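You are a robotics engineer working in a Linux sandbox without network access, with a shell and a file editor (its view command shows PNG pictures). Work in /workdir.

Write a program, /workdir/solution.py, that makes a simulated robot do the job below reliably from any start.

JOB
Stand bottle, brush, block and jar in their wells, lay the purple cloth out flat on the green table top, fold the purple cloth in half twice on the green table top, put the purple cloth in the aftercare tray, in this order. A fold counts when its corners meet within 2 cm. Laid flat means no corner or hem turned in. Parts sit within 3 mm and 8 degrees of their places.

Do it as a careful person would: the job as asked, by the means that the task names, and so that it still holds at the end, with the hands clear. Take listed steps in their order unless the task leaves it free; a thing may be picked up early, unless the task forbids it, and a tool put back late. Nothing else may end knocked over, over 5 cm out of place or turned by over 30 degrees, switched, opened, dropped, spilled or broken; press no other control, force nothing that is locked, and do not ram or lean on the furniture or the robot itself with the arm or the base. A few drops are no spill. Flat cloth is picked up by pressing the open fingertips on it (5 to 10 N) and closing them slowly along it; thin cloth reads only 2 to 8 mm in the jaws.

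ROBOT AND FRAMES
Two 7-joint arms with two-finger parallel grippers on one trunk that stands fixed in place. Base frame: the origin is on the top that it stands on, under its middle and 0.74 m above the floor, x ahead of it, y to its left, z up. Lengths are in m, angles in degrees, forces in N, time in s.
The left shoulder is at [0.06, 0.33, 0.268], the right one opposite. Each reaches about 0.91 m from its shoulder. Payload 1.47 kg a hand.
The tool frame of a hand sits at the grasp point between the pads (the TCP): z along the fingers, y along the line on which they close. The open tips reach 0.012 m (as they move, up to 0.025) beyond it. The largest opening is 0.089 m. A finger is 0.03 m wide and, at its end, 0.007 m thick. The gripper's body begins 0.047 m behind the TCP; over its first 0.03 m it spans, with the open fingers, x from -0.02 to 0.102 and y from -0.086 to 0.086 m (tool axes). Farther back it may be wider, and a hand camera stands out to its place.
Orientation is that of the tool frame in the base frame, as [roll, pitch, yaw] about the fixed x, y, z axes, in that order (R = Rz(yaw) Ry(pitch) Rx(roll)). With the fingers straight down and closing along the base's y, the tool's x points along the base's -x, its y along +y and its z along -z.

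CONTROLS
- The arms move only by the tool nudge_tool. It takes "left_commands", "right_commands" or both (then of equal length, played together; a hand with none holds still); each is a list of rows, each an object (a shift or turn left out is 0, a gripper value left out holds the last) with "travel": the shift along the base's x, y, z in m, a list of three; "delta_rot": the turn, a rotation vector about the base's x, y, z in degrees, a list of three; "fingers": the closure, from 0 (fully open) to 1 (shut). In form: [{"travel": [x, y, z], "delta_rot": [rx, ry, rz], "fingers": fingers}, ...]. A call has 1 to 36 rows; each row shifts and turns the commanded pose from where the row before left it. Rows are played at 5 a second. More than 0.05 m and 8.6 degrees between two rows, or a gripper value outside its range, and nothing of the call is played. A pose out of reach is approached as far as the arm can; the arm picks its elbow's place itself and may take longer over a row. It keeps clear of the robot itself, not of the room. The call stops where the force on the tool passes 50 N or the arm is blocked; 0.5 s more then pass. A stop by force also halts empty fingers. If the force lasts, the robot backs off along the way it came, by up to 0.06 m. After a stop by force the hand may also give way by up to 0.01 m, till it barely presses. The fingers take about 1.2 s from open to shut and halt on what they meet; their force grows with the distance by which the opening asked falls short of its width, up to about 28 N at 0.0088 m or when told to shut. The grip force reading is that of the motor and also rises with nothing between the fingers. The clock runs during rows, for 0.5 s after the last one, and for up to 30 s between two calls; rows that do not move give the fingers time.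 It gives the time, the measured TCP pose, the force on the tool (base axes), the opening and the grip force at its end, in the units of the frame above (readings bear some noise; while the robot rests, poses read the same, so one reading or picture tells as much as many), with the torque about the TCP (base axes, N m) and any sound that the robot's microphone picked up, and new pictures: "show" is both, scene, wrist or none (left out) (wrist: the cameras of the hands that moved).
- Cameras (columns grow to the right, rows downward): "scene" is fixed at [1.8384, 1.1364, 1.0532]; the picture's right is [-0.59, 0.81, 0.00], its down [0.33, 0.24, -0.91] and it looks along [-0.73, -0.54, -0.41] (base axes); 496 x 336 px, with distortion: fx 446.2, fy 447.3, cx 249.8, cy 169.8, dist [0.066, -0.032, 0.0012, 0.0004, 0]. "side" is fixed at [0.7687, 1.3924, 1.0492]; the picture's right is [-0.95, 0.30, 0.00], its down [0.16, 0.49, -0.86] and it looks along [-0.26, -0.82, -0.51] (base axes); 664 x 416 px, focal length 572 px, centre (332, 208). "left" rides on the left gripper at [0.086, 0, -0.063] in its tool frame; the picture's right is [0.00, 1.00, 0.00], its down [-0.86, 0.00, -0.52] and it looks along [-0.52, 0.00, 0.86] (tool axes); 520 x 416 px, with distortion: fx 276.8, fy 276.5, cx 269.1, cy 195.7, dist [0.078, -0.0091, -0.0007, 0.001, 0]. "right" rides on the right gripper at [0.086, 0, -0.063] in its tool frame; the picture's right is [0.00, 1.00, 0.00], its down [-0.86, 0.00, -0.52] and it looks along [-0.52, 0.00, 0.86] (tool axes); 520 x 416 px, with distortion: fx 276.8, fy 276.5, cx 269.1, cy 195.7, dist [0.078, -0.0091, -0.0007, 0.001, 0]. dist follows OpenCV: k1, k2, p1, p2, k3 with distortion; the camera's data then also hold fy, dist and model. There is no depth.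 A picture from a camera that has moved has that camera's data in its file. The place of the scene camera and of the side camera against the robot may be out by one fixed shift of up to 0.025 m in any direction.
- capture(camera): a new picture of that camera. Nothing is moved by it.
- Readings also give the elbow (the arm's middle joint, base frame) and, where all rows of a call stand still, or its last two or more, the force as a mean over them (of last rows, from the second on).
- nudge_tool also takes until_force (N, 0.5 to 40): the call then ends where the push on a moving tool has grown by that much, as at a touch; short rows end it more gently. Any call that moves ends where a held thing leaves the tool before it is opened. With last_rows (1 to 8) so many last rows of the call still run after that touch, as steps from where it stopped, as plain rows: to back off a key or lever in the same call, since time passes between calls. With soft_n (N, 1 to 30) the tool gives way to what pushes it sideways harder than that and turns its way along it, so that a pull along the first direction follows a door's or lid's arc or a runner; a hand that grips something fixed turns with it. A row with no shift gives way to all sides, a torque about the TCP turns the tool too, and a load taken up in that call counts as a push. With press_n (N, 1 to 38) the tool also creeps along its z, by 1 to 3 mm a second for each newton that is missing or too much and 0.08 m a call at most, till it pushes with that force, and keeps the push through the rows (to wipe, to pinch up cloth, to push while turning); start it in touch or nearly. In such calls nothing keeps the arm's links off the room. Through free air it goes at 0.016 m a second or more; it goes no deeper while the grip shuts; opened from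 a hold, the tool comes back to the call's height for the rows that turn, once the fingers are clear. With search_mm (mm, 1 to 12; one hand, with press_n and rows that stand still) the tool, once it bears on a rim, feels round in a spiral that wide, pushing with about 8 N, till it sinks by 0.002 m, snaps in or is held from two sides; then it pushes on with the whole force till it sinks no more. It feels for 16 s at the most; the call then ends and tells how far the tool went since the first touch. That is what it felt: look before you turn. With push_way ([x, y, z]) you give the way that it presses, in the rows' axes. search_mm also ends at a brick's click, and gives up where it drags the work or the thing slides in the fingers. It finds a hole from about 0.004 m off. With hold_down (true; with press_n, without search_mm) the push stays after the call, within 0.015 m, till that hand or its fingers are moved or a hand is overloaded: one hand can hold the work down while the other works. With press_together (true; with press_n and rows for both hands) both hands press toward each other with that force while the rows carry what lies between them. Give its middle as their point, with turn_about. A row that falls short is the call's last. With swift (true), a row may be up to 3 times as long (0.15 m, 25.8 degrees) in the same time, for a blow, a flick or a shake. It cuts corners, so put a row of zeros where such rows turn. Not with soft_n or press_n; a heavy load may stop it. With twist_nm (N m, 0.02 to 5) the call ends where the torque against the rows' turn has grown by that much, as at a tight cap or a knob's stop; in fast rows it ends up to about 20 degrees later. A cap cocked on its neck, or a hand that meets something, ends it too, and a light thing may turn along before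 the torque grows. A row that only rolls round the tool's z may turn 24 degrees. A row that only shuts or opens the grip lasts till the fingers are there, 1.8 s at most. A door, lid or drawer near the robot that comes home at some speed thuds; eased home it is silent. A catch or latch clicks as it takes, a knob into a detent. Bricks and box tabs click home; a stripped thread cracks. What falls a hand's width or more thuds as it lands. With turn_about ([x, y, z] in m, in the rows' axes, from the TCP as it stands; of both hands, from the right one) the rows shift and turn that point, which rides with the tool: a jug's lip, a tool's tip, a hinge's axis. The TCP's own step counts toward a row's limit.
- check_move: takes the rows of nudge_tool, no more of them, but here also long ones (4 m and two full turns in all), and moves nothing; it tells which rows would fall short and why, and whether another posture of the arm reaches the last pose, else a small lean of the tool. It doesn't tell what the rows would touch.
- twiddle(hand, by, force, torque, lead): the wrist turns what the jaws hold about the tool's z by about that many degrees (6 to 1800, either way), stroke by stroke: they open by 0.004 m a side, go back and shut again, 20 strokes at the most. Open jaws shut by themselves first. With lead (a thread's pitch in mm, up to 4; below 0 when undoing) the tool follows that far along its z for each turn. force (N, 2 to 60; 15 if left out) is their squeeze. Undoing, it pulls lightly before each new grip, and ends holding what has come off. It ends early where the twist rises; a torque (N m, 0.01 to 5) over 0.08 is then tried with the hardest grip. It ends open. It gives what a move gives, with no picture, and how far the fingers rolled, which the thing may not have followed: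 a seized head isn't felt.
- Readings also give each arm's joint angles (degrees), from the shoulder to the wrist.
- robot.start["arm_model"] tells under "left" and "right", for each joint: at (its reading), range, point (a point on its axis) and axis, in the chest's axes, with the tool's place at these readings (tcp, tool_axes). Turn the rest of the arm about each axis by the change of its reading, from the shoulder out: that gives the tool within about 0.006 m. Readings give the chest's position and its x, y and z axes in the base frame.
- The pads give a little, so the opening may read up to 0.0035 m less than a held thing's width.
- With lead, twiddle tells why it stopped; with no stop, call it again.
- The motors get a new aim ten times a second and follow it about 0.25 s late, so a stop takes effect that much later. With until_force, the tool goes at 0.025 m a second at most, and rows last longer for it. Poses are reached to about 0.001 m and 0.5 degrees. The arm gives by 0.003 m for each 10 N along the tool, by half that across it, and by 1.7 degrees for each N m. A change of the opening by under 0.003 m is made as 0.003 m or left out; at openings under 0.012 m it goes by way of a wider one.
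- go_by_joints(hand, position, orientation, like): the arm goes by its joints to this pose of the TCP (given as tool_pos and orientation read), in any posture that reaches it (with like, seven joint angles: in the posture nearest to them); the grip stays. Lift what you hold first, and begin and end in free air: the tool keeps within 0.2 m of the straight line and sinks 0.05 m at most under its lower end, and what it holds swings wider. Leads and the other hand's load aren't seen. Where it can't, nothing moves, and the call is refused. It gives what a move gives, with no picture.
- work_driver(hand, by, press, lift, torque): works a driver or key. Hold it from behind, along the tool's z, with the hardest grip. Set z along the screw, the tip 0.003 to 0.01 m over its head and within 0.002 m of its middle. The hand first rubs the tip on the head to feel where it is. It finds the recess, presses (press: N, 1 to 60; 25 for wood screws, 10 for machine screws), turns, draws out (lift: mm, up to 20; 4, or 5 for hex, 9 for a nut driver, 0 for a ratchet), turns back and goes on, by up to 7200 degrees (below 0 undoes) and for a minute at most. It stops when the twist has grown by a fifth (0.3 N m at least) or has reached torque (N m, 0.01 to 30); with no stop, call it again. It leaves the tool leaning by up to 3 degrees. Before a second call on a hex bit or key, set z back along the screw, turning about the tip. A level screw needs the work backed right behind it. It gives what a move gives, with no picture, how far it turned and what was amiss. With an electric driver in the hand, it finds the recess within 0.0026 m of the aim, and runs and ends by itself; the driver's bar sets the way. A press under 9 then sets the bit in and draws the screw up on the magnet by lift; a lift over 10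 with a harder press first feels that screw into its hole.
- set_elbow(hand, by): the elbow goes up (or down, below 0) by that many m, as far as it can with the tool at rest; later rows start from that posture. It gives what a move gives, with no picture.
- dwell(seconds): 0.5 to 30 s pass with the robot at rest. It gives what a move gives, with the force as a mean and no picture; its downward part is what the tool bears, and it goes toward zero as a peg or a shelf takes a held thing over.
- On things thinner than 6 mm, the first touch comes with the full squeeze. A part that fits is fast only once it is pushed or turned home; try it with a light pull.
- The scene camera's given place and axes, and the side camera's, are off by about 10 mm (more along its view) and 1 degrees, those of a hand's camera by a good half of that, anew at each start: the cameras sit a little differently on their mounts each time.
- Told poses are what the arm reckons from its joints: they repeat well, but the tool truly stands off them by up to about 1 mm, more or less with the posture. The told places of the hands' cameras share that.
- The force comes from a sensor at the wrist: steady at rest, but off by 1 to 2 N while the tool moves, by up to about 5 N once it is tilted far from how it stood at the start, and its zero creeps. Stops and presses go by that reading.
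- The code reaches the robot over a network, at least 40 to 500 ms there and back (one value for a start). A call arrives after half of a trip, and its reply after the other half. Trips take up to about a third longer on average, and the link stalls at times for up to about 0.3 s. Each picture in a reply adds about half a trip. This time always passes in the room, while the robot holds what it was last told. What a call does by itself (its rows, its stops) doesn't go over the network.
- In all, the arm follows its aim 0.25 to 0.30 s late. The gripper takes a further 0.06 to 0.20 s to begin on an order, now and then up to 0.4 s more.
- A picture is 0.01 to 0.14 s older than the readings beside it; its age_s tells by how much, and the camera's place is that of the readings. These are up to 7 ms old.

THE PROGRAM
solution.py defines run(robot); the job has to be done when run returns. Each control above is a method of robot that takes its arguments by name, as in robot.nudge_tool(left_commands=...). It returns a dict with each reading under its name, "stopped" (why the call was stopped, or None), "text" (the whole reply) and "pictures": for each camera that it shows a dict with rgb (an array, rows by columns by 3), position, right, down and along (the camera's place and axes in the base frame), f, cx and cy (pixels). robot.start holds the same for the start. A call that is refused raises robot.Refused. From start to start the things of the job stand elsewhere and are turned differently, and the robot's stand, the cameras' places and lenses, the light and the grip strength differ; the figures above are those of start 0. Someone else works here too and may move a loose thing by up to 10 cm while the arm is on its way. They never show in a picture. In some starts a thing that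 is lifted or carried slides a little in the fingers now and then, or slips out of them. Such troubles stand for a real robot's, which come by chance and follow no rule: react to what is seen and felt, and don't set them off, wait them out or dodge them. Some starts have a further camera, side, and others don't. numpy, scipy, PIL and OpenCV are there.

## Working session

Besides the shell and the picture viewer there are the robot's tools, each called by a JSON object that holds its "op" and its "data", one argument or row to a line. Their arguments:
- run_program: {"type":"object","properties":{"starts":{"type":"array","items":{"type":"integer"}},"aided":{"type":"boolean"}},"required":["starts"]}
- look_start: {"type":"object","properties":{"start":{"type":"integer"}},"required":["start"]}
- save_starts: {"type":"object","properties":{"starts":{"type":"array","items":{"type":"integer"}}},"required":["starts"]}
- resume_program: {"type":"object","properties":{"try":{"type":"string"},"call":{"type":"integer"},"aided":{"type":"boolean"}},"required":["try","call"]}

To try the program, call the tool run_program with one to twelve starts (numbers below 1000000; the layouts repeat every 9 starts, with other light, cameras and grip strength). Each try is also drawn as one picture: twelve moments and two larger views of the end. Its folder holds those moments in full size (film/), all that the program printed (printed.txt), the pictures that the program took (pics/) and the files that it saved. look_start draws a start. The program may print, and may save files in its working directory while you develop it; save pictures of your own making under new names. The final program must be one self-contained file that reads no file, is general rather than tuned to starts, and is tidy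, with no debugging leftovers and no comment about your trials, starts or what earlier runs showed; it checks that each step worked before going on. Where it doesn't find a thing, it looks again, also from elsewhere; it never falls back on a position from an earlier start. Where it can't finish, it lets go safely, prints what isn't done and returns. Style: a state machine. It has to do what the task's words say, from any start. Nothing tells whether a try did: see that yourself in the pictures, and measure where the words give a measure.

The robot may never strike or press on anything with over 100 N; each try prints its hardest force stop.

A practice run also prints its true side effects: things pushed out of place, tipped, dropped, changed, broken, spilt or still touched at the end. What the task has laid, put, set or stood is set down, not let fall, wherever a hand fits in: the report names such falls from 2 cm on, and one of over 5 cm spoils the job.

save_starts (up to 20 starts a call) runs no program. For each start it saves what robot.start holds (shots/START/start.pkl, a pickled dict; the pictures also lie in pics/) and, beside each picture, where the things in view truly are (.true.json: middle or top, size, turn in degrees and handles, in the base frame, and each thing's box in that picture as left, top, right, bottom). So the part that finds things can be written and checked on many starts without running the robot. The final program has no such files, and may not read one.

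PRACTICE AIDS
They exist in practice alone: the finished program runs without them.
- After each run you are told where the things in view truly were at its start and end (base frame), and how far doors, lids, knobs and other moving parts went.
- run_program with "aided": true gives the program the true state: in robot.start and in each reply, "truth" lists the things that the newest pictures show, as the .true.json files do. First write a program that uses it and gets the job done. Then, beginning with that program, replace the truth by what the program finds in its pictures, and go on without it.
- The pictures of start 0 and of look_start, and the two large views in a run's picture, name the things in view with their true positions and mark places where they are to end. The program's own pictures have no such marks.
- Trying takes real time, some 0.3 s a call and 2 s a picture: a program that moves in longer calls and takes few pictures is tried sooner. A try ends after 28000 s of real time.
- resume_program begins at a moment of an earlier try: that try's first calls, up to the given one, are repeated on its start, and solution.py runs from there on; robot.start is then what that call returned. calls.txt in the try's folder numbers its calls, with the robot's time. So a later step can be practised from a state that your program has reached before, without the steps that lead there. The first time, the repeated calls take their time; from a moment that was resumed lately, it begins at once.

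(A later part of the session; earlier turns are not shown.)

```bash
cd /workdir && cat src/d_view.py src/e_shapes.py
```

```text
# ---------------------------------------------------------------- pictures

# Colours, as bits so that they can be joined, and their log(R/G), log(B/G) against the table's.
TABLE, PALE, DARK, PURPLE, PINK, WOOD, GOLD, TEAL, BLUE, HIDDEN = (1 << k for k in range(10))
GREY = PALE | DARK
TINTS = ((TABLE, (0.0, 0.0)), (TABLE, (-0.1, -0.04)), (PALE, (0.15, 0.04)), (PALE, (0.13, 0.16)),
         (PURPLE, (0.38, 0.47)), (PINK, (0.54, 0.2)), (WOOD, (0.39, -0.27)), (WOOD, (0.6, -0.55)),
         (GOLD, (0.2, -0.4)), (GOLD, (0.35, -0.9)), (TEAL, (-0.45, 0.15)), (BLUE, (0.0, 0.27)))


class Camera:
    """A hand's camera: its told seat in the tool frame, the correction to it, and the table's tint."""

    def __init__(self, picture, tool):
        axes = np.array([picture["right"], picture["down"], picture["along"]], float).T
        told = Pose(np.array(picture["position"], float), Rotation.from_matrix(axes).as_matrix())
        self.seat = tool.inverse() @ told
        self.mount = np.zeros(6)
        self.tint = None

    def over(self, point, height, yaw, tilt=31.0):
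        """The hand pose that shows the point clear of the fingers, from `height` above the table."""
        R = hand_axes(yaw, tilt)
        along = R @ self.seat.R @ (0, -0.17, 1)
        return Pose(at_height(point, 0) + along * height / along[2] - R @ self.seat.p, R)


class View:
    """A hand camera's picture, with a colour label for each pixel."""

    def __init__(self, picture, camera, tool, opening):
        self.rgb = np.asarray(picture["rgb"])
        self.camera, self.tool, self.opening = camera, tool, opening
        self.focal = np.array([picture["f"], picture.get("fy", picture["f"])], float)
        self.centre = np.array([picture["cx"], picture["cy"]], float)
        self.lens = np.array(picture.get("dist", [0.0] * 5), float)
        self.smooth = cv2.GaussianBlur(self.rgb.astype(np.float32), (0, 0), 0.8)
        self.tint, self.colour, fingers = self.colours()
        self.labels = np.where(fingers, HIDDEN, self.colour)

    @property
    def pose(self):
        return self.tool @ self.camera.seat.nudged(self.camera.mount)

    def project(self, points):
        local = self.pose.local(points)
        depth = np.maximum(local[..., 2], 1e-3)
        x, y = np.clip(local[..., 0] / depth, -9, 9), np.clip(local[..., 1] / depth, -9, 9)
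        k1, k2, p1, p2, k3 = self.lens
        r2 = x * x + y * y
        near = np.minimum(r2, 2.0)
        gain = 1 + near * (k1 + near * (k2 + near * k3))
        bent = np.stack([x * gain + 2 * p1 * x * y + p2 * (r2 + 2 * x * x),
                         y * gain + p1 * (r2 + 2 * y * y) + 2 * p2 * x * y], -1)
        return bent * self.focal + self.centre

    def on_plane(self, pixels, z):
        """Where the rays through these pixels meet the level plane at height z."""
        matrix = np.array([[self.focal[0], 0, self.centre[0]], [0, self.focal[1], self.centre[1]], UP])
        flat = cv2.undistortPoints(np.asarray(pixels, float).reshape(-1, 1, 2), matrix, self.lens)[:, 0]
        rays = np.c_[flat, np.ones(len(flat))] @ self.pose.R.T
        return self.pose.p + rays * ((z - self.pose.p[2]) / np.minimum(rays[:, 2], -1e-3))[:, None]

    def label_at(self, pixels):
        column, row = np.round(pixels[..., 0]).astype(int), np.round(pixels[..., 1]).astype(int)
        height, width = self.labels.shape
        inside = (column >= 0) & (column < width) & (row >= 0) & (row < height)
        return np.where(inside, self.labels[row.clip(0, height - 1), column.clip(0, width - 1)], HIDDEN)

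    def without(self, bodies):
        """This view with the convex bodies, each given by points, counted as hiding what is behind."""
        hidden = np.zeros(self.labels.shape, np.uint8)
        for points in bodies:
            points = points[self.pose.local(points)[:, 2] > 0.01]
            if len(points):
                cv2.fillConvexPoly(hidden, cv2.convexHull(self.project(points).astype(np.int32)), 1)
        view = copy.copy(self)
        view.labels = np.where(cv2.dilate(hidden, np.ones((5, 5))) > 0, HIDDEN, self.labels)
        return view

    def between_fingers(self):
        """This view for a thing in the hand, which the fingers do not hide."""
        view = copy.copy(self)
        view.labels = self.colour
        return view

    def colours(self):
        logs = np.log(self.smooth + 6)
        tint, light = logs[..., (0, 2)] - logs[..., 1:2], logs[..., 1]
        if self.camera.tint is None:
            self.camera.tint = self.table_tint(tint, light)
        tint = tint - self.camera.tint
        nearest = np.argmin([((tint - typical) ** 2).sum(-1) for _, typical in TINTS], 0)
        labels = np.array([label for label, _ in TINTS])[nearest]
        labels[(labels == TABLE) & (self.smooth[..., 0] > 246)] = PALE
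        lit = (labels == TABLE) & (light > np.median(light) - 0.6)
        usual = np.median(light[lit]) if lit.mean() > 0.02 else np.median(light)
        slate = np.linalg.norm(tint - (0.13, 0.16), axis=-1) < 0.07
        labels[(labels == PALE) & (light < usual - np.where(slate, 0.35, 0.7))] = DARK
        labels[(labels & (PINK | PURPLE) > 0) & (light < usual - 0.9) & (tint.sum(-1) < 0.65)] = DARK
        return tint, labels, self.fingers(light < usual - 1.0)

    def table_tint(self, tint, light):
        """The commonest tint of the bright pixels that show the table's plane."""
        grid = block_points(np.linspace(*TABLE_X, 70), np.linspace(*TABLE_Y, 90), (0,))
        column, row = np.round(self.project(grid)).astype(int).T
        seen = (column >= 0) & (column < light.shape[1]) & (row >= 0) & (row < light.shape[0])
        samples = tint[row[seen], column[seen]][light[row[seen], column[seen]] > np.median(light) - 0.3]
        usual = np.array([-0.1, -0.14])
        for reach in (0.14, 0.1, 0.07):
            usual = np.median(samples[np.linalg.norm(samples - usual, axis=1) < reach], 0)
        return usual

    def fingers(self, black):
        """The pixels that the hand's own fingers hide."""
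        half, tip = self.opening / 2, tip_reach(self.opening)
        zone = np.zeros(black.shape, np.uint8)
        for side in (-1, 1):
            pad = block_points((-0.016, 0.016), (half, half + 0.009), (tip,))
            root = block_points((-0.016, 0.016), (half, half + 0.035), (tip - 0.04, tip - 0.07))
            corners = self.project(self.tool.apply(np.vstack([pad, root]) * (1, side, 1)))
            cv2.fillConvexPoly(zone, cv2.convexHull(corners.astype(np.int32)), 1)
        core = cv2.erode(zone, np.ones((25, 25))) > 0
        rim = (cv2.dilate(zone, np.ones((31, 31))) > 0) & black
        return cv2.dilate((core | rim).astype(np.uint8), np.ones((7, 7))) > 0


# ---------------------------------------------------------------- finding a known shape

@dataclass(frozen=True, eq=False)
class Skin:
    """Points on a thing's surface, their normals, and the colours that each may show."""
    points: np.ndarray
    normals: np.ndarray
    colours: np.ndarray

    @staticmethod
    def of(*patches):
        return Skin(np.vstack([points for points, _, _ in patches]),
                    np.vstack([np.broadcast_to(normal, points.shape) for points, normal, _ in patches]),
                    np.concatenate([np.full(len(points), colours) for points, _, colours in patches]))

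    def above(self, z):
        keep = self.points[:, 2] > z
        return Skin(self.points[keep], self.normals[keep], self.colours[keep])

    def match(self, views, p, R, covers=0, unseen=0.2):
        """For each pose, from 0 to 1, how well the views show these colours.

        Pixels of the colours in `covers` may lie over the thing and say nothing about it;
        a colour none of whose points is in sight counts as `unseen`.
        """
        points = self.points @ R.transpose(0, 2, 1) + p[:, None]
        normals = self.normals @ R.transpose(0, 2, 1)
        seen = hits = 0.0
        for view in views:
            labels = view.label_at(view.project(points))
            facing = np.sum(normals * unit(view.pose.p - points), -1)
            weight = np.clip(facing - 0.15, 0, 1) * (labels & (HIDDEN | covers) == 0)
            seen, hits = seen + weight, hits + weight * (labels & self.colours > 0)
        groups = self.colours[:, None] == np.unique(self.colours)
        shares = (hits @ groups + 0.5 * unseen) / (seen @ groups + 0.5)
        return np.exp(np.log(shares).mean(1))

    def search(self, views, p, R, reach, level=True, **how):
        """The best pose near the given ones, and its match; with `level`, at their height and tilt."""
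        if not len(p):
            return None, 0.0
        rng = np.random.default_rng(0)
        play = np.array([reach, reach, 0, 0, 0, 0.2] if level else [reach] * 3 + [0.2] * 3)
        for keep, scale in ((60, 1.0), (30, 0.5), (15, 0.25), (8, 0.12), (8, 0.06)):
            for _ in range(1 if level else 3):
                best = np.argsort(-self.match(views, p, R, **how))[:keep].repeat(12)
                spread = scale * play * rng.normal(size=(len(best), 6)) * (np.arange(len(best)) % 12 > 0)[:, None]
                p, R = p[best] + spread[:, :3], Rotation.from_rotvec(spread[:, 3:]).as_matrix() @ R[best]
        matches = self.match(views, p, R, **how)
        return Pose(p[matches.argmax()], R[matches.argmax()]), float(matches.max())


def over_table(points):
    x, y = points[..., 0], points[..., 1]
    return (TABLE_X[0] < x) & (x < TABLE_X[1] + 0.01) & (TABLE_Y[0] < y) & (y < TABLE_Y[1])


def blobs(views, colours, z, count=4, within=over_table):
    """Where the largest patches of these colours lie, were they at height z."""
    spots = []
    for view in views:
        mask = cv2.morphologyEx((view.labels & colours > 0).astype(np.uint8), cv2.MORPH_OPEN, np.ones((3, 3)))
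        _, _, stats, centres = cv2.connectedComponentsWithStats(mask)
        if len(centres) > 1:
            points = view.on_plane(centres[1:][np.argsort(-stats[1:, cv2.CC_STAT_AREA])], z)
            spots += list(points[within(points)][:count])
    return np.reshape(spots, (-1, 3))


def poses_around(spots, anchor, rest, yaws):
    """Poses, turned by the yaws from the axes `rest`, that put the thing's `anchor` on each spot."""
    R = np.array([turn(UP, yaw) @ rest for yaw in yaws])
    return (spots[:, None] - R @ anchor).reshape(-1, 3), np.tile(R, (len(spots), 1, 1))


def rim_of(view, pose, vertices):
    """The vertices of a convex body that make its outline in the view, in order."""
    if view.pose.local(pose.apply(vertices))[:, 2].min() < 0.01:
        return vertices[:0]
    pixels = view.project(pose.apply(vertices)).astype(np.float32)
    return vertices[cv2.convexHull(pixels, returnPoints=False)[:, 0]]


def loop_samples(view, pose, loop):
    """Points a few pixels apart on a closed loop, with their pixels and the outward normals."""
    ring = np.vstack([loop, loop[:1]])
    drawn = view.project(pose.apply(ring))
    lengths = np.r_[0, np.cumsum(np.linalg.norm(np.diff(drawn, axis=0), axis=1))]
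    along = np.linspace(0, lengths[-1], int(np.clip(lengths[-1] / 3, 12, 200)), endpoint=False) + 1
    points, ahead = (np.stack([np.interp(at, lengths, axis) for axis in ring.T], 1)
                     for at in (along, along + 0.2))
    pixels = view.project(pose.apply(points))
    tangents = unit(view.project(pose.apply(ahead)) - pixels)
    winding = np.sign(cv2.contourArea(drawn.astype(np.float32), oriented=True))
    return points, pixels, winding * tangents[:, ::-1] * (1, -1)


def find_edges(view, pixels, normals, reach, contrast):
    """The offset of the clearest edge along each normal, and its strength.

    `contrast` is the change of colour from outside to inside; None takes any change, and one
    that sums to zero takes a change of tint whatever the shading.
    """
    steps = np.arange(-reach - 1, reach + 1.1, 0.5)
    lines = (pixels[:, None] + steps[:, None] * normals[:, None]).astype(np.float32)
    profile = cv2.remap(view.smooth, lines[..., 0], lines[..., 1], cv2.INTER_LINEAR,
                        borderMode=cv2.BORDER_REPLICATE)
    if contrast is not None and sum(contrast) == 0:
        profile = 2 * profile / (profile.mean(2, keepdims=True) + 5)
    else:
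        profile = profile / (profile.mean((1, 2), keepdims=True) + 15)
    change = profile[:, :-2] - profile[:, 2:]
    slope = np.linalg.norm(change, axis=-1) if contrast is None else change @ unit(np.array(contrast))
    peak = (slope[:, 1:-1] >= slope[:, :-2]) & (slope[:, 1:-1] > slope[:, 2:])
    best = (slope[:, 1:-1] * peak * np.exp(-0.5 * (steps[2:-2] / reach) ** 2)).argmax(1)
    row = np.arange(len(best))
    before, top, after = (slope[row, best + k] for k in range(3))
    offsets = steps[2:-2][best] + 0.25 * (before - after) / np.minimum(before - 2 * top + after, -1e-9)
    return offsets, top * peak[row, best]


@dataclass(frozen=True, eq=False)
class Fit:
    """A fitted pose, the share of its outline that the pictures bear out, and the points seen."""
    pose: Pose
    support: float
    count: int


ON_TABLE = (0.01, 0.01, 0.0, 0.0, 0.0, 8.0)
ANY_WAY = (0.004, 0.004, 0.004, 6.0, 6.0, 6.0)
MOUNT_PLAY = np.array([0.004, 0.004, 0.007, 0.5, 0.5, 0.5])


def fit_outline(views, thing, pose, play=ON_TABLE, reaches=(5, 3, 2), axes=np.eye(3), calibrate=False):
    """Move the thing till its outline lies on the pictures' edges.

    `play` is how far it may shift and turn in `axes`.  With `calibrate`, the camera's place on
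    its mount is found too, from the fingers' outline and views from several sides.
    """
    play, camera = np.array(play), views[0].camera
    frame = Pose(pose.p, axes)
    inner = frame.inverse() @ pose

    def placed(x):
        if calibrate:
            camera.mount = x[6:] * MOUNT_PLAY
        return frame.nudged(x[:6] * play) @ inner

    def misses(x):
        now = placed(x)
        return np.concatenate([np.sum((view.project((fixed or now).apply(points)) - edge) * normals, 1)
                               for view, fixed, points, edge, normals in pairs])

    def residuals(x):
        gaps = misses(x) * weights / (0.3 * reach)
        return np.r_[np.sign(gaps) * np.sqrt(np.log1p(gaps ** 2)), 0.7 * x]

    x = np.r_[np.zeros(6), camera.mount / MOUNT_PLAY] if calibrate else np.zeros(6)
    for reach in reaches:
        pairs, weights = [], np.zeros(0)
        for view in views:
            lines = [(None, *line) for line in thing.outline(view, placed(x))]
            lines += [(view.tool, *line) for line in finger_outline(view)] if calibrate else []
            for fixed, points, pixels, normals, contrast in lines:
                offsets, strength = find_edges(view, pixels, normals, reach, contrast)
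                pairs.append((view, fixed, points, pixels + offsets[:, None] * normals, normals))
                weights = np.r_[weights, np.clip(strength / 0.05, 0, 1)]
        if len(weights) < 10:
            return Fit(pose, 0.0, 0)
        x = optimize.least_squares(residuals, x, max_nfev=15, xtol=1e-3, ftol=1e-4).x
    borne = (np.abs(misses(x)) < 1.2) & (weights > 0.5)
    return Fit(placed(x), float(borne.mean()), len(borne))


def calibrate_on(views, thing):
    """Find the thing and the camera's place on its mount together, from several first guesses."""
    camera = views[0].camera
    best = (0.8, None, camera.mount)
    for guess in np.vstack([block_points((0,), (0,), (0, 0.012, -0.012)),
                            block_points((-0.006, 0.006), (-0.006, 0.006), (-0.006, 0.006))]):
        camera.mount = np.r_[guess, 0, 0, 0]
        pose, match = thing.search(views)
        if match > 0.6:
            fit = fit_outline(views, thing, pose, reaches=(24, 16, 10, 6, 4, 3, 2), calibrate=True)
            best = max(best, (fit.support, fit.pose, camera.mount), key=rating)
        if best[0] > 0.92:
            break
    _, pose, camera.mount = best
    return pose


def finger_outline(view):
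    """Samples on the straight edges of the open fingers, as visible_samples gives them."""
    edges = np.array([[(15, 3.5, -0.35), (15, 7, -0.35)], [(8, 0.7, 0), (-10, 0.7, 0)],
                      [(-15, 0.63, -6), (-15, 0.63, -25)], [(15, 8.2, -3), (15, 8.2, -11)]]) / 1000
    samples = []
    for side in (-1, 1):
        ends = (edges + (0, view.opening / 2, tip_reach(view.opening))) * (1, side, 1)
        middle = view.project(view.tool.apply(ends.mean((0, 1))))
        for start, end in ends:
            points = np.linspace(start, end, 6)
            pixels = view.project(view.tool.apply(points))
            normal = unit(pixels[-1] - pixels[0])[::-1] * (1, -1)
            normal *= np.sign(normal @ (pixels[0] - middle))
            samples.append((points, pixels, np.tile(normal, (6, 1)), (-1, -1, -1)))
    return samples


def visible_samples(view, pose, loop, contrast, covers=0, outside=(), inside=()):
    """The loop's samples, less those under the fingers or the colours `covers`.

    Only samples that appear outside, or inside, the other loops given are kept.
    """
    if len(loop) < 3:
        return []
    points, pixels, normals = loop_samples(view, pose, loop)
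    keep = np.ones(len(points), bool)
    for offset in (-3, 0, 3):
        keep &= view.label_at(pixels + offset * normals) & (HIDDEN | covers) == 0
    for others, side in ((outside, -1), (inside, 1)):
        for other in filter(len, others):
            drawn = view.project(pose.apply(other)).astype(np.float32)
            keep &= side * np.array([cv2.pointPolygonTest(drawn, tuple(p), True) for p in pixels]) > 0.8
    return [(points[keep], pixels[keep], normals[keep], contrast)] if keep.any() else []
```

```bash
cd /workdir && cat src/f_things.py src/g_plan.py
```

```text
# ---------------------------------------------------------------- the things of the job

def rectangle(half_x, half_y, z):
    return block_points((-half_x, half_x), (-half_y, half_y), (z,))


def frame_points(half_x, half_y, z):
    """Points along the sides of a level rectangle."""
    xs, ys = np.linspace(-half_x, half_x, 7), np.linspace(-half_y, half_y, 5)
    return np.vstack([block_points(xs, (-half_y, half_y), (z,)), block_points((-half_x, half_x), ys, (z,))])


def circle(radius, z, count):
    return np.array([radius * heading(angle) + z * UP for angle in np.arange(count) * 360 / count])


class WoodenTray:
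    size = (0.33, 0.2, 0.018)
    floor = 0.006
    body = np.vstack([rectangle(0.1647, 0.1, 0), rectangle(0.1652, 0.1005, 0.0163)])
    skin = Skin.of((frame_points(0.155, 0.09, 0.012), UP, WOOD), (frame_points(0.08, 0.04, floor), UP, WOOD),
                   (frame_points(0.178, 0.113, floor), UP, TABLE))

    @classmethod
    def outline(cls, view, pose):
        return visible_samples(view, pose, rim_of(view, pose, cls.body), (1, 0, -1), PURPLE)

    @classmethod
    def search(cls, views):
        around = block_points((-0.04, 0, 0.04), (-0.04, 0, 0.04), (0,))
        spots = (blobs(views, WOOD, cls.floor, 1)[:, None] + around).reshape(-1, 3)
        return cls.skin.search(views, *poses_around(spots, cls.floor * UP, np.eye(3), range(0, 180, 15)), 0.02, covers=PURPLE)


class Tray:
    """The aftercare tray; its x axis points from the wells to the cloth's compartment."""
    size = (0.258, 0.194, 0.028)
    floor, insert_top = 0.004, 0.0258
    wells_x, compartment_x = -0.092, 0.032
    body = np.vstack([rectangle(0.1255, 0.0935, 0), rectangle(0.1272, 0.0952, 0.003),
                      rectangle(0.1292, 0.0971, 0.0253), rectangle(0.128, 0.0959, 0.028)])
    skin = Skin.of((block_points((-0.119, -0.065), np.linspace(-0.085, 0.085, 9), (insert_top,)), UP, DARK),
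                   (frame_points(0.075, 0.08, 0.016) + (0.04, 0, 0), UP, PALE),
                   (frame_points(0.14, 0.108, 0.014), UP, TABLE))

    @classmethod
    def outline(cls, view, pose):
        """The tray against the table, the dark insert against the tray, and the wells' mouths."""
        eye, (back, front), half = pose.local(view.pose.p), (cls.wells_x - 0.032, cls.wells_x + 0.032), 0.092
        rear, left, right = np.where([eye[0] < back, eye[1] > half, eye[1] < -half], 0.0272, cls.insert_top)
        foot = cls.floor if eye[0] > front else cls.insert_top
        insert = np.array([(back, -half, rear), (back, half, rear), (back, half, left), (front, half, left),
                           (front, half, foot), (front, -half, foot), (front, -half, right), (back, -half, right)])
        covers = PURPLE | PINK | TEAL | GOLD | WOOD
        samples = (visible_samples(view, pose, rim_of(view, pose, cls.body), (1, -1, 0), covers)
                   + visible_samples(view, pose, insert, (-1, -1, -1), covers,
                                     inside=[rim_of(view, pose, rectangle(0.127, 0.095, 0.0272))]))
        for part in PARTS:
            mouth, bottom = (rim_of(view, pose, part.well + (cls.wells_x, part.well_y, z))
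                             for z in (cls.insert_top, cls.floor))
            samples += visible_samples(view, pose, mouth, (1, 1, 1), covers, inside=[bottom])
            samples += visible_samples(view, pose, mouth, (-1, -1, -1), covers, outside=[bottom])
        return samples

    @classmethod
    def boxes(cls, pose):
        """The insert and the compartment's three outer walls."""
        walls = [((-0.0945, 0), (0.069, 0.194)), ((0.1265, 0), (0.005, 0.194)),
                 ((0, -0.0945), (0.258, 0.005)), ((0, 0.0945), (0.258, 0.005))]
        return [Box(pose @ Pose(at_height(at, 0), np.eye(3)), (*size, cls.size[2])) for at, size in walls]

    @classmethod
    def search(cls, views):
        anchor = np.array([cls.wells_x, 0, cls.insert_top])
        spots = blobs(views, DARK, cls.insert_top, 2)
        return cls.skin.search(views, *poses_around(spots, anchor, np.eye(3), range(0, 360, 10)), 0.015, covers=PURPLE)


class Part:
    """A part; its frame has the origin in the middle of its foot and z along its axis.

    It is told by its `mark`, a colour and the height at which that is seen.  The fingertips
    grip it from `grip_from` upward.  `well` is the outline of its well.
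    """

    def __init__(self, name, size, skin, well, mark, well_y, grip_from):
        self.name, self.size, self.skin, self.well = name, size, skin, well
        self.mark, self.well_y, self.grip_from = mark, well_y, grip_from
        x, y, z = size
        self.corners = block_points((-x / 2, 0, x / 2), (-y / 2, 0, y / 2), np.linspace(0, z, 4))

    def seat(self, tray):
        return tray @ Pose(np.array([Tray.wells_x, self.well_y, Tray.floor]), np.eye(3))

    def middle(self, pose):
        return pose.apply(self.size[2] / 2 * UP)

    def search(self, views, floor, within, lying=False):
        """The merit and pose of the best fit, standing or else lying on the floor at that height."""
        colours, along = self.mark
        around = block_points((-0.01, 0, 0.01), (-0.01, 0, 0.01), (0,))
        rests = [(np.eye(3), along, (0,) if self.round else range(0, 180, 15))]
        if lying:
            rests = [(turn(axis, 90), width / 2, range(start, start + 90, 15)) for start in range(0, 360, 90)
                     for axis, width in zip(np.eye(3), self.size[1::-1][:1 if self.round else 2])]
        found = []
        for rest, height, yaws in rests:
            spots = (blobs(views, colours, floor + height, 6, within)[:, None] + around).reshape(-1, 3)
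            pose, _ = self.skin.search(views, *poses_around(spots, along * UP, rest, yaws), 0.006, unseen=0.45)
            found.append(self.rated(views, pose, 0.05 * lying))
        return max(found, key=rating)

    def search_leaning(self, views):
        """The same for any attitude; it takes views from two places."""
        colours, along = self.mark
        spots = np.vstack([blobs(views, colours, z, 3) for z in (0.01, 0.025, 0.04, 0.055)])
        rests = [turn(axis, tilt) for axis in np.eye(3)[:1 if self.round else 2] for tilt in (10, 35, 60, 85, 110)]
        found = []
        for start in range(0, 360, 90):
            poses = [poses_around(spots, along * UP, rest, range(start, start + 90, 22)) for rest in rests]
            pose, _ = self.skin.search(views, *map(np.vstack, zip(*poses)), 0.006, level=False, unseen=0.45)
            found.append(self.rated(views, pose, 0.17, ANY_WAY))
        return max(found, key=rating)

    def rated(self, views, pose, doubt=0.0, play=ON_TABLE):
        """The merit of a likely pose, 0 if it does not convince, and that pose refined."""
        def match(at):
            return self.skin.match(views, at.p[None], at.R[None], unseen=0.45)[0]

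        fit = pose and match(pose) > 0.35 and fit_outline(views, self, pose, play, (6, 4, 3, 2))
        merit = fit and fit.count > 25 and fit.support > 0.5 and match(fit.pose) + fit.support - doubt
        return (merit, fit.pose) if merit and merit > 1.15 else (0.0, None)


class RoundPart(Part):
    """A turned part, from convex `pieces` of (z, radius) and `bands` of (z, z, slope, colours), in mm."""
    round = True

    def __init__(self, name, pieces, bands, top, well_radius, **rest):
        self.bodies = [np.vstack([circle(r / 1000, z / 1000, 40) for z, r in piece]) for piece in pieces]
        profile = np.vstack(pieces) / 1000
        height, radius = profile.max(0)
        patches = [(circle(0.6 * profile[-1, 1], height, 8), UP, top)]
        patches += [(circle(np.interp(z / 1000, *profile.T), z / 1000, 10), circle(1, slope, 10), colours)
                    for *ends, slope, colours in bands for z in ends]
        super().__init__(name, (2 * radius, 2 * radius, height), Skin.of(*patches),
                         circle(well_radius / 1000, 0, 40), **rest)

    def box(self, pose):
        return Box(pose, self.size, self.size[0] / 2)

    def outline(self, view, pose):
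        rims = [rim_of(view, pose, body) for body in self.bodies]
        return [line for k, rim in enumerate(rims)
                for line in visible_samples(view, pose, rim, None, outside=rims[:k] + rims[k + 1:])]


class Block(Part):
    """The buffing block: pink all round, but for its two broad grey faces."""
    round = False

    def __init__(self, name, **rest):
        xs, ys, zs = (-0.01, 0, 0.01), (-0.004, 0.004), (0.01, 0.03, 0.05)
        ends = [(block_points(xs, ys, (z,)), side * UP, PINK) for z, side in ((0.06, 1), (0, -1))]
        sides = [(block_points((0.015 * side,), ys, zs), (side, 0, 0), PINK) for side in (-1, 1)]
        faces = [(block_points(xs, (0.008 * side,), zs), (0, side, 0), GREY) for side in (-1, 1)]
        super().__init__(name, (0.03, 0.016, 0.06), Skin.of(*ends, *sides, *faces),
                         rectangle(0.016, 0.009, 0), **rest)

    def box(self, pose):
        return Box(pose, self.size)

    def outline(self, view, pose):
        eye, xs, zs = pose.local(view.pose.p), (-0.0148, 0.0148), (0.0005, 0.0582)
        body = block_points(xs, (-0.008, 0.008), zs)
        pink = [rim_of(view, pose, body[body[:, axis] == end]) for axis, ends in ((0, xs), (2, zs))
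                for end, side in zip(ends, (-1, 1)) if side * (eye[axis] - end) > 0.02]
        lines = visible_samples(view, pose, rim_of(view, pose, body), None, outside=pink)
        return lines + [line for k, rim in enumerate(pink) for line in
                        visible_samples(view, pose, rim, (1, -1, 0), outside=pink[:k] + pink[k + 1:])]


@dataclass(frozen=True, eq=False)
class Portion:
    """A thing of which only the outline inside a box, in its own frame, is to count."""
    thing: object
    low: tuple = (-1, -1, -1)
    high: tuple = (1, 1, 1)

    def outline(self, view, pose):
        return [(points[kept], pixels[kept], normals[kept], contrast)
                for points, pixels, normals, contrast in self.thing.outline(view, pose)
                for kept in [((points > self.low) & (points < self.high)).all(1)] if kept.any()]


PARTS = (
    RoundPart("bottle", [[(0, 14), (2, 15), (55, 15), (61, 9)], [(61, 8.8), (79, 8.8)]],
              [(4, 12, 0, TEAL), (26, 44, 0, GREY), (54, 58, 0.7, TEAL), (66, 75, 0, GREY)], GREY, 16.1,
              mark=(TEAL, 0.05), well_y=-0.0677, grip_from=0.031),
    RoundPart("brush", [[(0, 8.5), (2, 9.4), (38, 9.9), (52, 9.2)], [(52, 9), (68, 10.8), (76, 8)]],
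              [(6, 36, 0, WOOD), (60, 70, 0, GREY)], GREY, 10.8,
              mark=(WOOD, 0.03), well_y=-0.0252, grip_from=0.036),
    Block("block", mark=(PINK, 0.055), well_y=0.012, grip_from=0.031),
    RoundPart("jar", [[(0, 20), (30, 20.4), (42, 20.4)]],
              [(8, 22, 0, GREY | TABLE), (34, 39, 0.3, GOLD | WOOD)], GOLD | WOOD | PALE, 21.2,
              mark=(GOLD | WOOD, 0.04), well_y=0.0615, grip_from=0.0275),
)


# ---------------------------------------------------------------- planning a part's transfer

@dataclass(frozen=True, eq=False)
class Transfer:
    """How the right hand takes a part from `pick` to `place`."""
    pick: Pose
    place: Pose
    grasp: Pose
    width: float
    into_well: bool
    way: list = field(default_factory=list)
    posture: np.ndarray = None

    @property
    def hover(self):
        return self.pick.raised(max(0.065, 0.115 - self.pick.p[2]))


def pad_point(width):
    return (tip_reach(width) - 0.008) * UP


def grasp_on(part, yaw, tilt):
    """The hand's pose on an upright part, in the part's frame, and the part's width there."""
    R = hand_axes(yaw, tilt)
    width = part.size[1] if abs(R[1, 1]) > 0.5 else part.size[0]
    lowest, pad = (finger_points(width) @ R.T)[:, 2].min(), R @ pad_point(width)
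    return Pose(np.array([-pad[0], -pad[1], part.grip_from - lowest]), R), width


def carrying_way(start, end, grasp, part, width, obstacles):
    """Waypoints from above one place to above another: low where there is room, else over the top."""
    def raised_to(pose, foot_z):
        return pose.raised(foot_z - (pose @ grasp.inverse()).apply(part.corners)[:, 2].min())

    def room(way):
        poses = sample_path(way)
        load = np.vstack([(pose @ grasp.inverse()).apply(part.corners) for pose in poses])
        return min([hand_clearance(poses, width, obstacles)] + [b.distance(load).min() for b in obstacles])

    first, last = raised_to(start, 0.04), raised_to(end, 0.04)
    enough = min(0.01, room([first, first]) - 0.001, room([last, last]) - 0.001)
    middle = first.toward(last, 0.5)
    ways = [[first, last]] + [[first, middle.shifted(reach * heading(angle)), last]
                              for reach in (0.05, 0.1) for angle in range(0, 360, 45)]
    over = [raised_to(start, 0.095), raised_to(end, 0.095)]
    return next((way for way in ways if room(way) > enough), [first, *over, last])


def stands(pose):
    return pose.R[2, 2] > 0.98


def gap_round(pose, opening, obstacles):
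    return hand_clearance([pose, pose.raised(0.03)], opening, obstacles)


def seating_options(part, pose, goal, obstacles):
    """Transfers of a standing part into its well, each with its cost."""
    if part.round:
        facings = [Pose(pose.p, turn(UP, spin) @ goal.R) for spin in (0, -20, 20, -45, 45, -70, 70, -90, 90)]
    else:
        facings = [pose, pose @ Pose(0 * UP, turn(UP, 180))]
    for yaw, tilt in itertools.product(range(0, 360, 15 if part.round else 90), (0, -15, 15, -30, 30, 42)):
        grasp, width = grasp_on(part, yaw, tilt)
        place_gap = gap_round(goal @ grasp, width + 0.008, obstacles)
        for facing in facings if place_gap > 0.002 else ():
            pick_gap = gap_round(facing @ grasp, width + 0.016, obstacles)
            if pick_gap > 0.002:
                cost = (abs(tilt + 3) / 30 + np.linalg.norm(facing.turn_to(goal)) / 120 + abs(wrap(yaw - 240)) / 400
                        + 60 * max(0, 0.014 - pick_gap) + 150 * max(0, 0.012 - place_gap))
                yield cost, Transfer(facing @ grasp, goal @ grasp, grasp, width, True)


def grips_on(part, pose):
    """Hand poses that shut on the part, in whatever attitude it is, along a level line; with its width there."""
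    axis = pose.R[:, 2]
    if not part.round:
        lines = list(zip(pose.R.T, part.size))
    elif stands(pose):
        lines = [(heading(angle), part.size[0]) for angle in range(0, 180, 30)]
    else:
        lines = [(unit(np.cross(axis, UP)), part.size[0]), (axis, part.size[2])]
    for (line, width), side, tilt, along in itertools.product(
            lines, (1, -1), (0, 25, -25, 48, 56), (0, 0.012, -0.012)):
        if abs(line[2]) < 0.6:
            y = side * line
            z = turn(y, tilt) @ unit(y * y[2] - UP)
            R = np.column_stack([np.cross(y, z), y, z])
            pick = Pose(part.middle(pose) + along * np.cross(y, np.cross(axis, y)) - R @ pad_point(width), R)
            yield pick.raised(max(0, 0.002 - pick.apply(finger_points(width))[:, 2].min())), width


def tipped(R, axis, to):
    """The axes R, turned the shortest way so that `axis` comes to point along `to`."""
    return Rotation.align_vectors([to], [axis])[0].as_matrix() @ R


def resting_places(part, pose, spot):
    """Poses on the table at the spot, with their costs: upright, or else lying with its top turned from the arm."""
    def resting(R):
        middle = R @ (part.size[2] / 2 * UP)
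        return Pose(spot - at_height(middle, (part.corners @ R.T)[:, 2].min()), R)

    upright = tipped(pose.R, pose.R[:, 2], UP)
    yield from ((0, resting(turn(UP, yaw) @ upright)) for yaw in range(0, 360, 30))
    if not part.round:
        yield from ((0, resting(turn(UP, yaw) @ tipped(pose.R, pose.R[:, 2], -UP))) for yaw in range(0, 360, 30))
    if not stands(pose):
        across = pose.R[:, np.abs(pose.R[2, :2]).argmin()]
        level = tipped(pose.R, across, unit(across * (1, 1, 0)))
        level = tipped(level, level[:, 2], unit(level[:, 2] * (1, 1, 0)))
        for angle in range(-90, 91, 30):
            yield 4 + abs(angle) / 30, resting(turn(UP, 20 + angle - bearing(level[:, 2])) @ level)


def staging_options(part, pose, obstacles):
    """Transfers of a part that has fallen, or stands hemmed in, to a free spot on the table."""
    spots = block_points(np.arange(0.26, 0.47, 0.02), np.arange(-0.26, 0.01, 0.02), (0,))
    room = np.min([box.distance(spots) for box in obstacles], 0)
    spot = spots[(np.minimum(room, 0.1) - 0.2 * np.linalg.norm(spots - (0.38, -0.14, 0), axis=1)).argmax()]
    goals = list(resting_places(part, pose, spot))
    for pick, width in grips_on(part, pose):
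        pick_gap, grasp = gap_round(pick, min(width + 0.016, MAX_OPENING), obstacles), pose.inverse() @ pick
        off_centre = np.linalg.norm(pick.apply(pad_point(width)) - part.middle(pose))
        for cost, goal in goals if pick_gap > 0.001 else ():
            place = goal @ grasp
            if place.R[2, 2] < -0.5 and abs(place.R[2, 1]) < 0.3 and place.apply(finger_points(width))[:, 2].min() > 0:
                place_gap = gap_round(place, width + 0.012, obstacles)
                if place_gap > 0.003:
                    yield (cost + 40 * off_centre + 20 * width + np.linalg.norm(pick.turn_to(place)) / 120
                           + 100 * max(0, 0.008 - pick_gap) + 60 * max(0, 0.015 - place_gap),
                           Transfer(pick, place, grasp, width, False))


def plan_transfer(rig, part, pose, goal, obstacles):
    """Choose a grasp and an arm posture that take the part to its well or, failing that, to a better place."""
    plan = (stands(pose) and choose_transfer(rig, part, seating_options(part, pose, goal, obstacles), obstacles)
            or choose_transfer(rig, part, staging_options(part, pose, obstacles), obstacles))
    if not plan:
        raise Trouble(f"no clear way to move the {part.name}")
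    return plan


def choose_transfer(rig, part, options, obstacles):
    """The cheapest option that the arm can carry out with a margin."""
    arm, known, best = rig.arms["right"], {}, (np.inf, None)

    def margin_at(pose):
        key = (*pose.p.round(3), *pose.R.round(1).ravel())
        if key not in known:
            known[key] = np.max(arm.margin(arm.postures(pose, 60)), initial=-1.0)
        return known[key]

    for cost, option in sorted(options, key=rating):
        if cost > best[0] - 0.3:
            break
        if any(cost + tightness(margin_at(pose)) > best[0] - 0.3 for pose in (option.place, option.pick)):
            continue
        way = carrying_way(option.pick, option.place, option.grasp, part, option.width, obstacles)
        above = option.hover.raised(max(0, rig.HIGH - option.hover.p[2]))
        posture, margin = rig.best_posture(
            "right", [above, option.pick, *way, option.place, option.place.raised(0.1)])
        if cost + tightness(margin) < best[0]:
            best = cost + tightness(margin), replace(option, way=way, posture=posture)
    return best[1]


def tightness(margin):
    return np.inf if margin < 0.002 else 100 * max(0.0, 0.025 - margin)
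```

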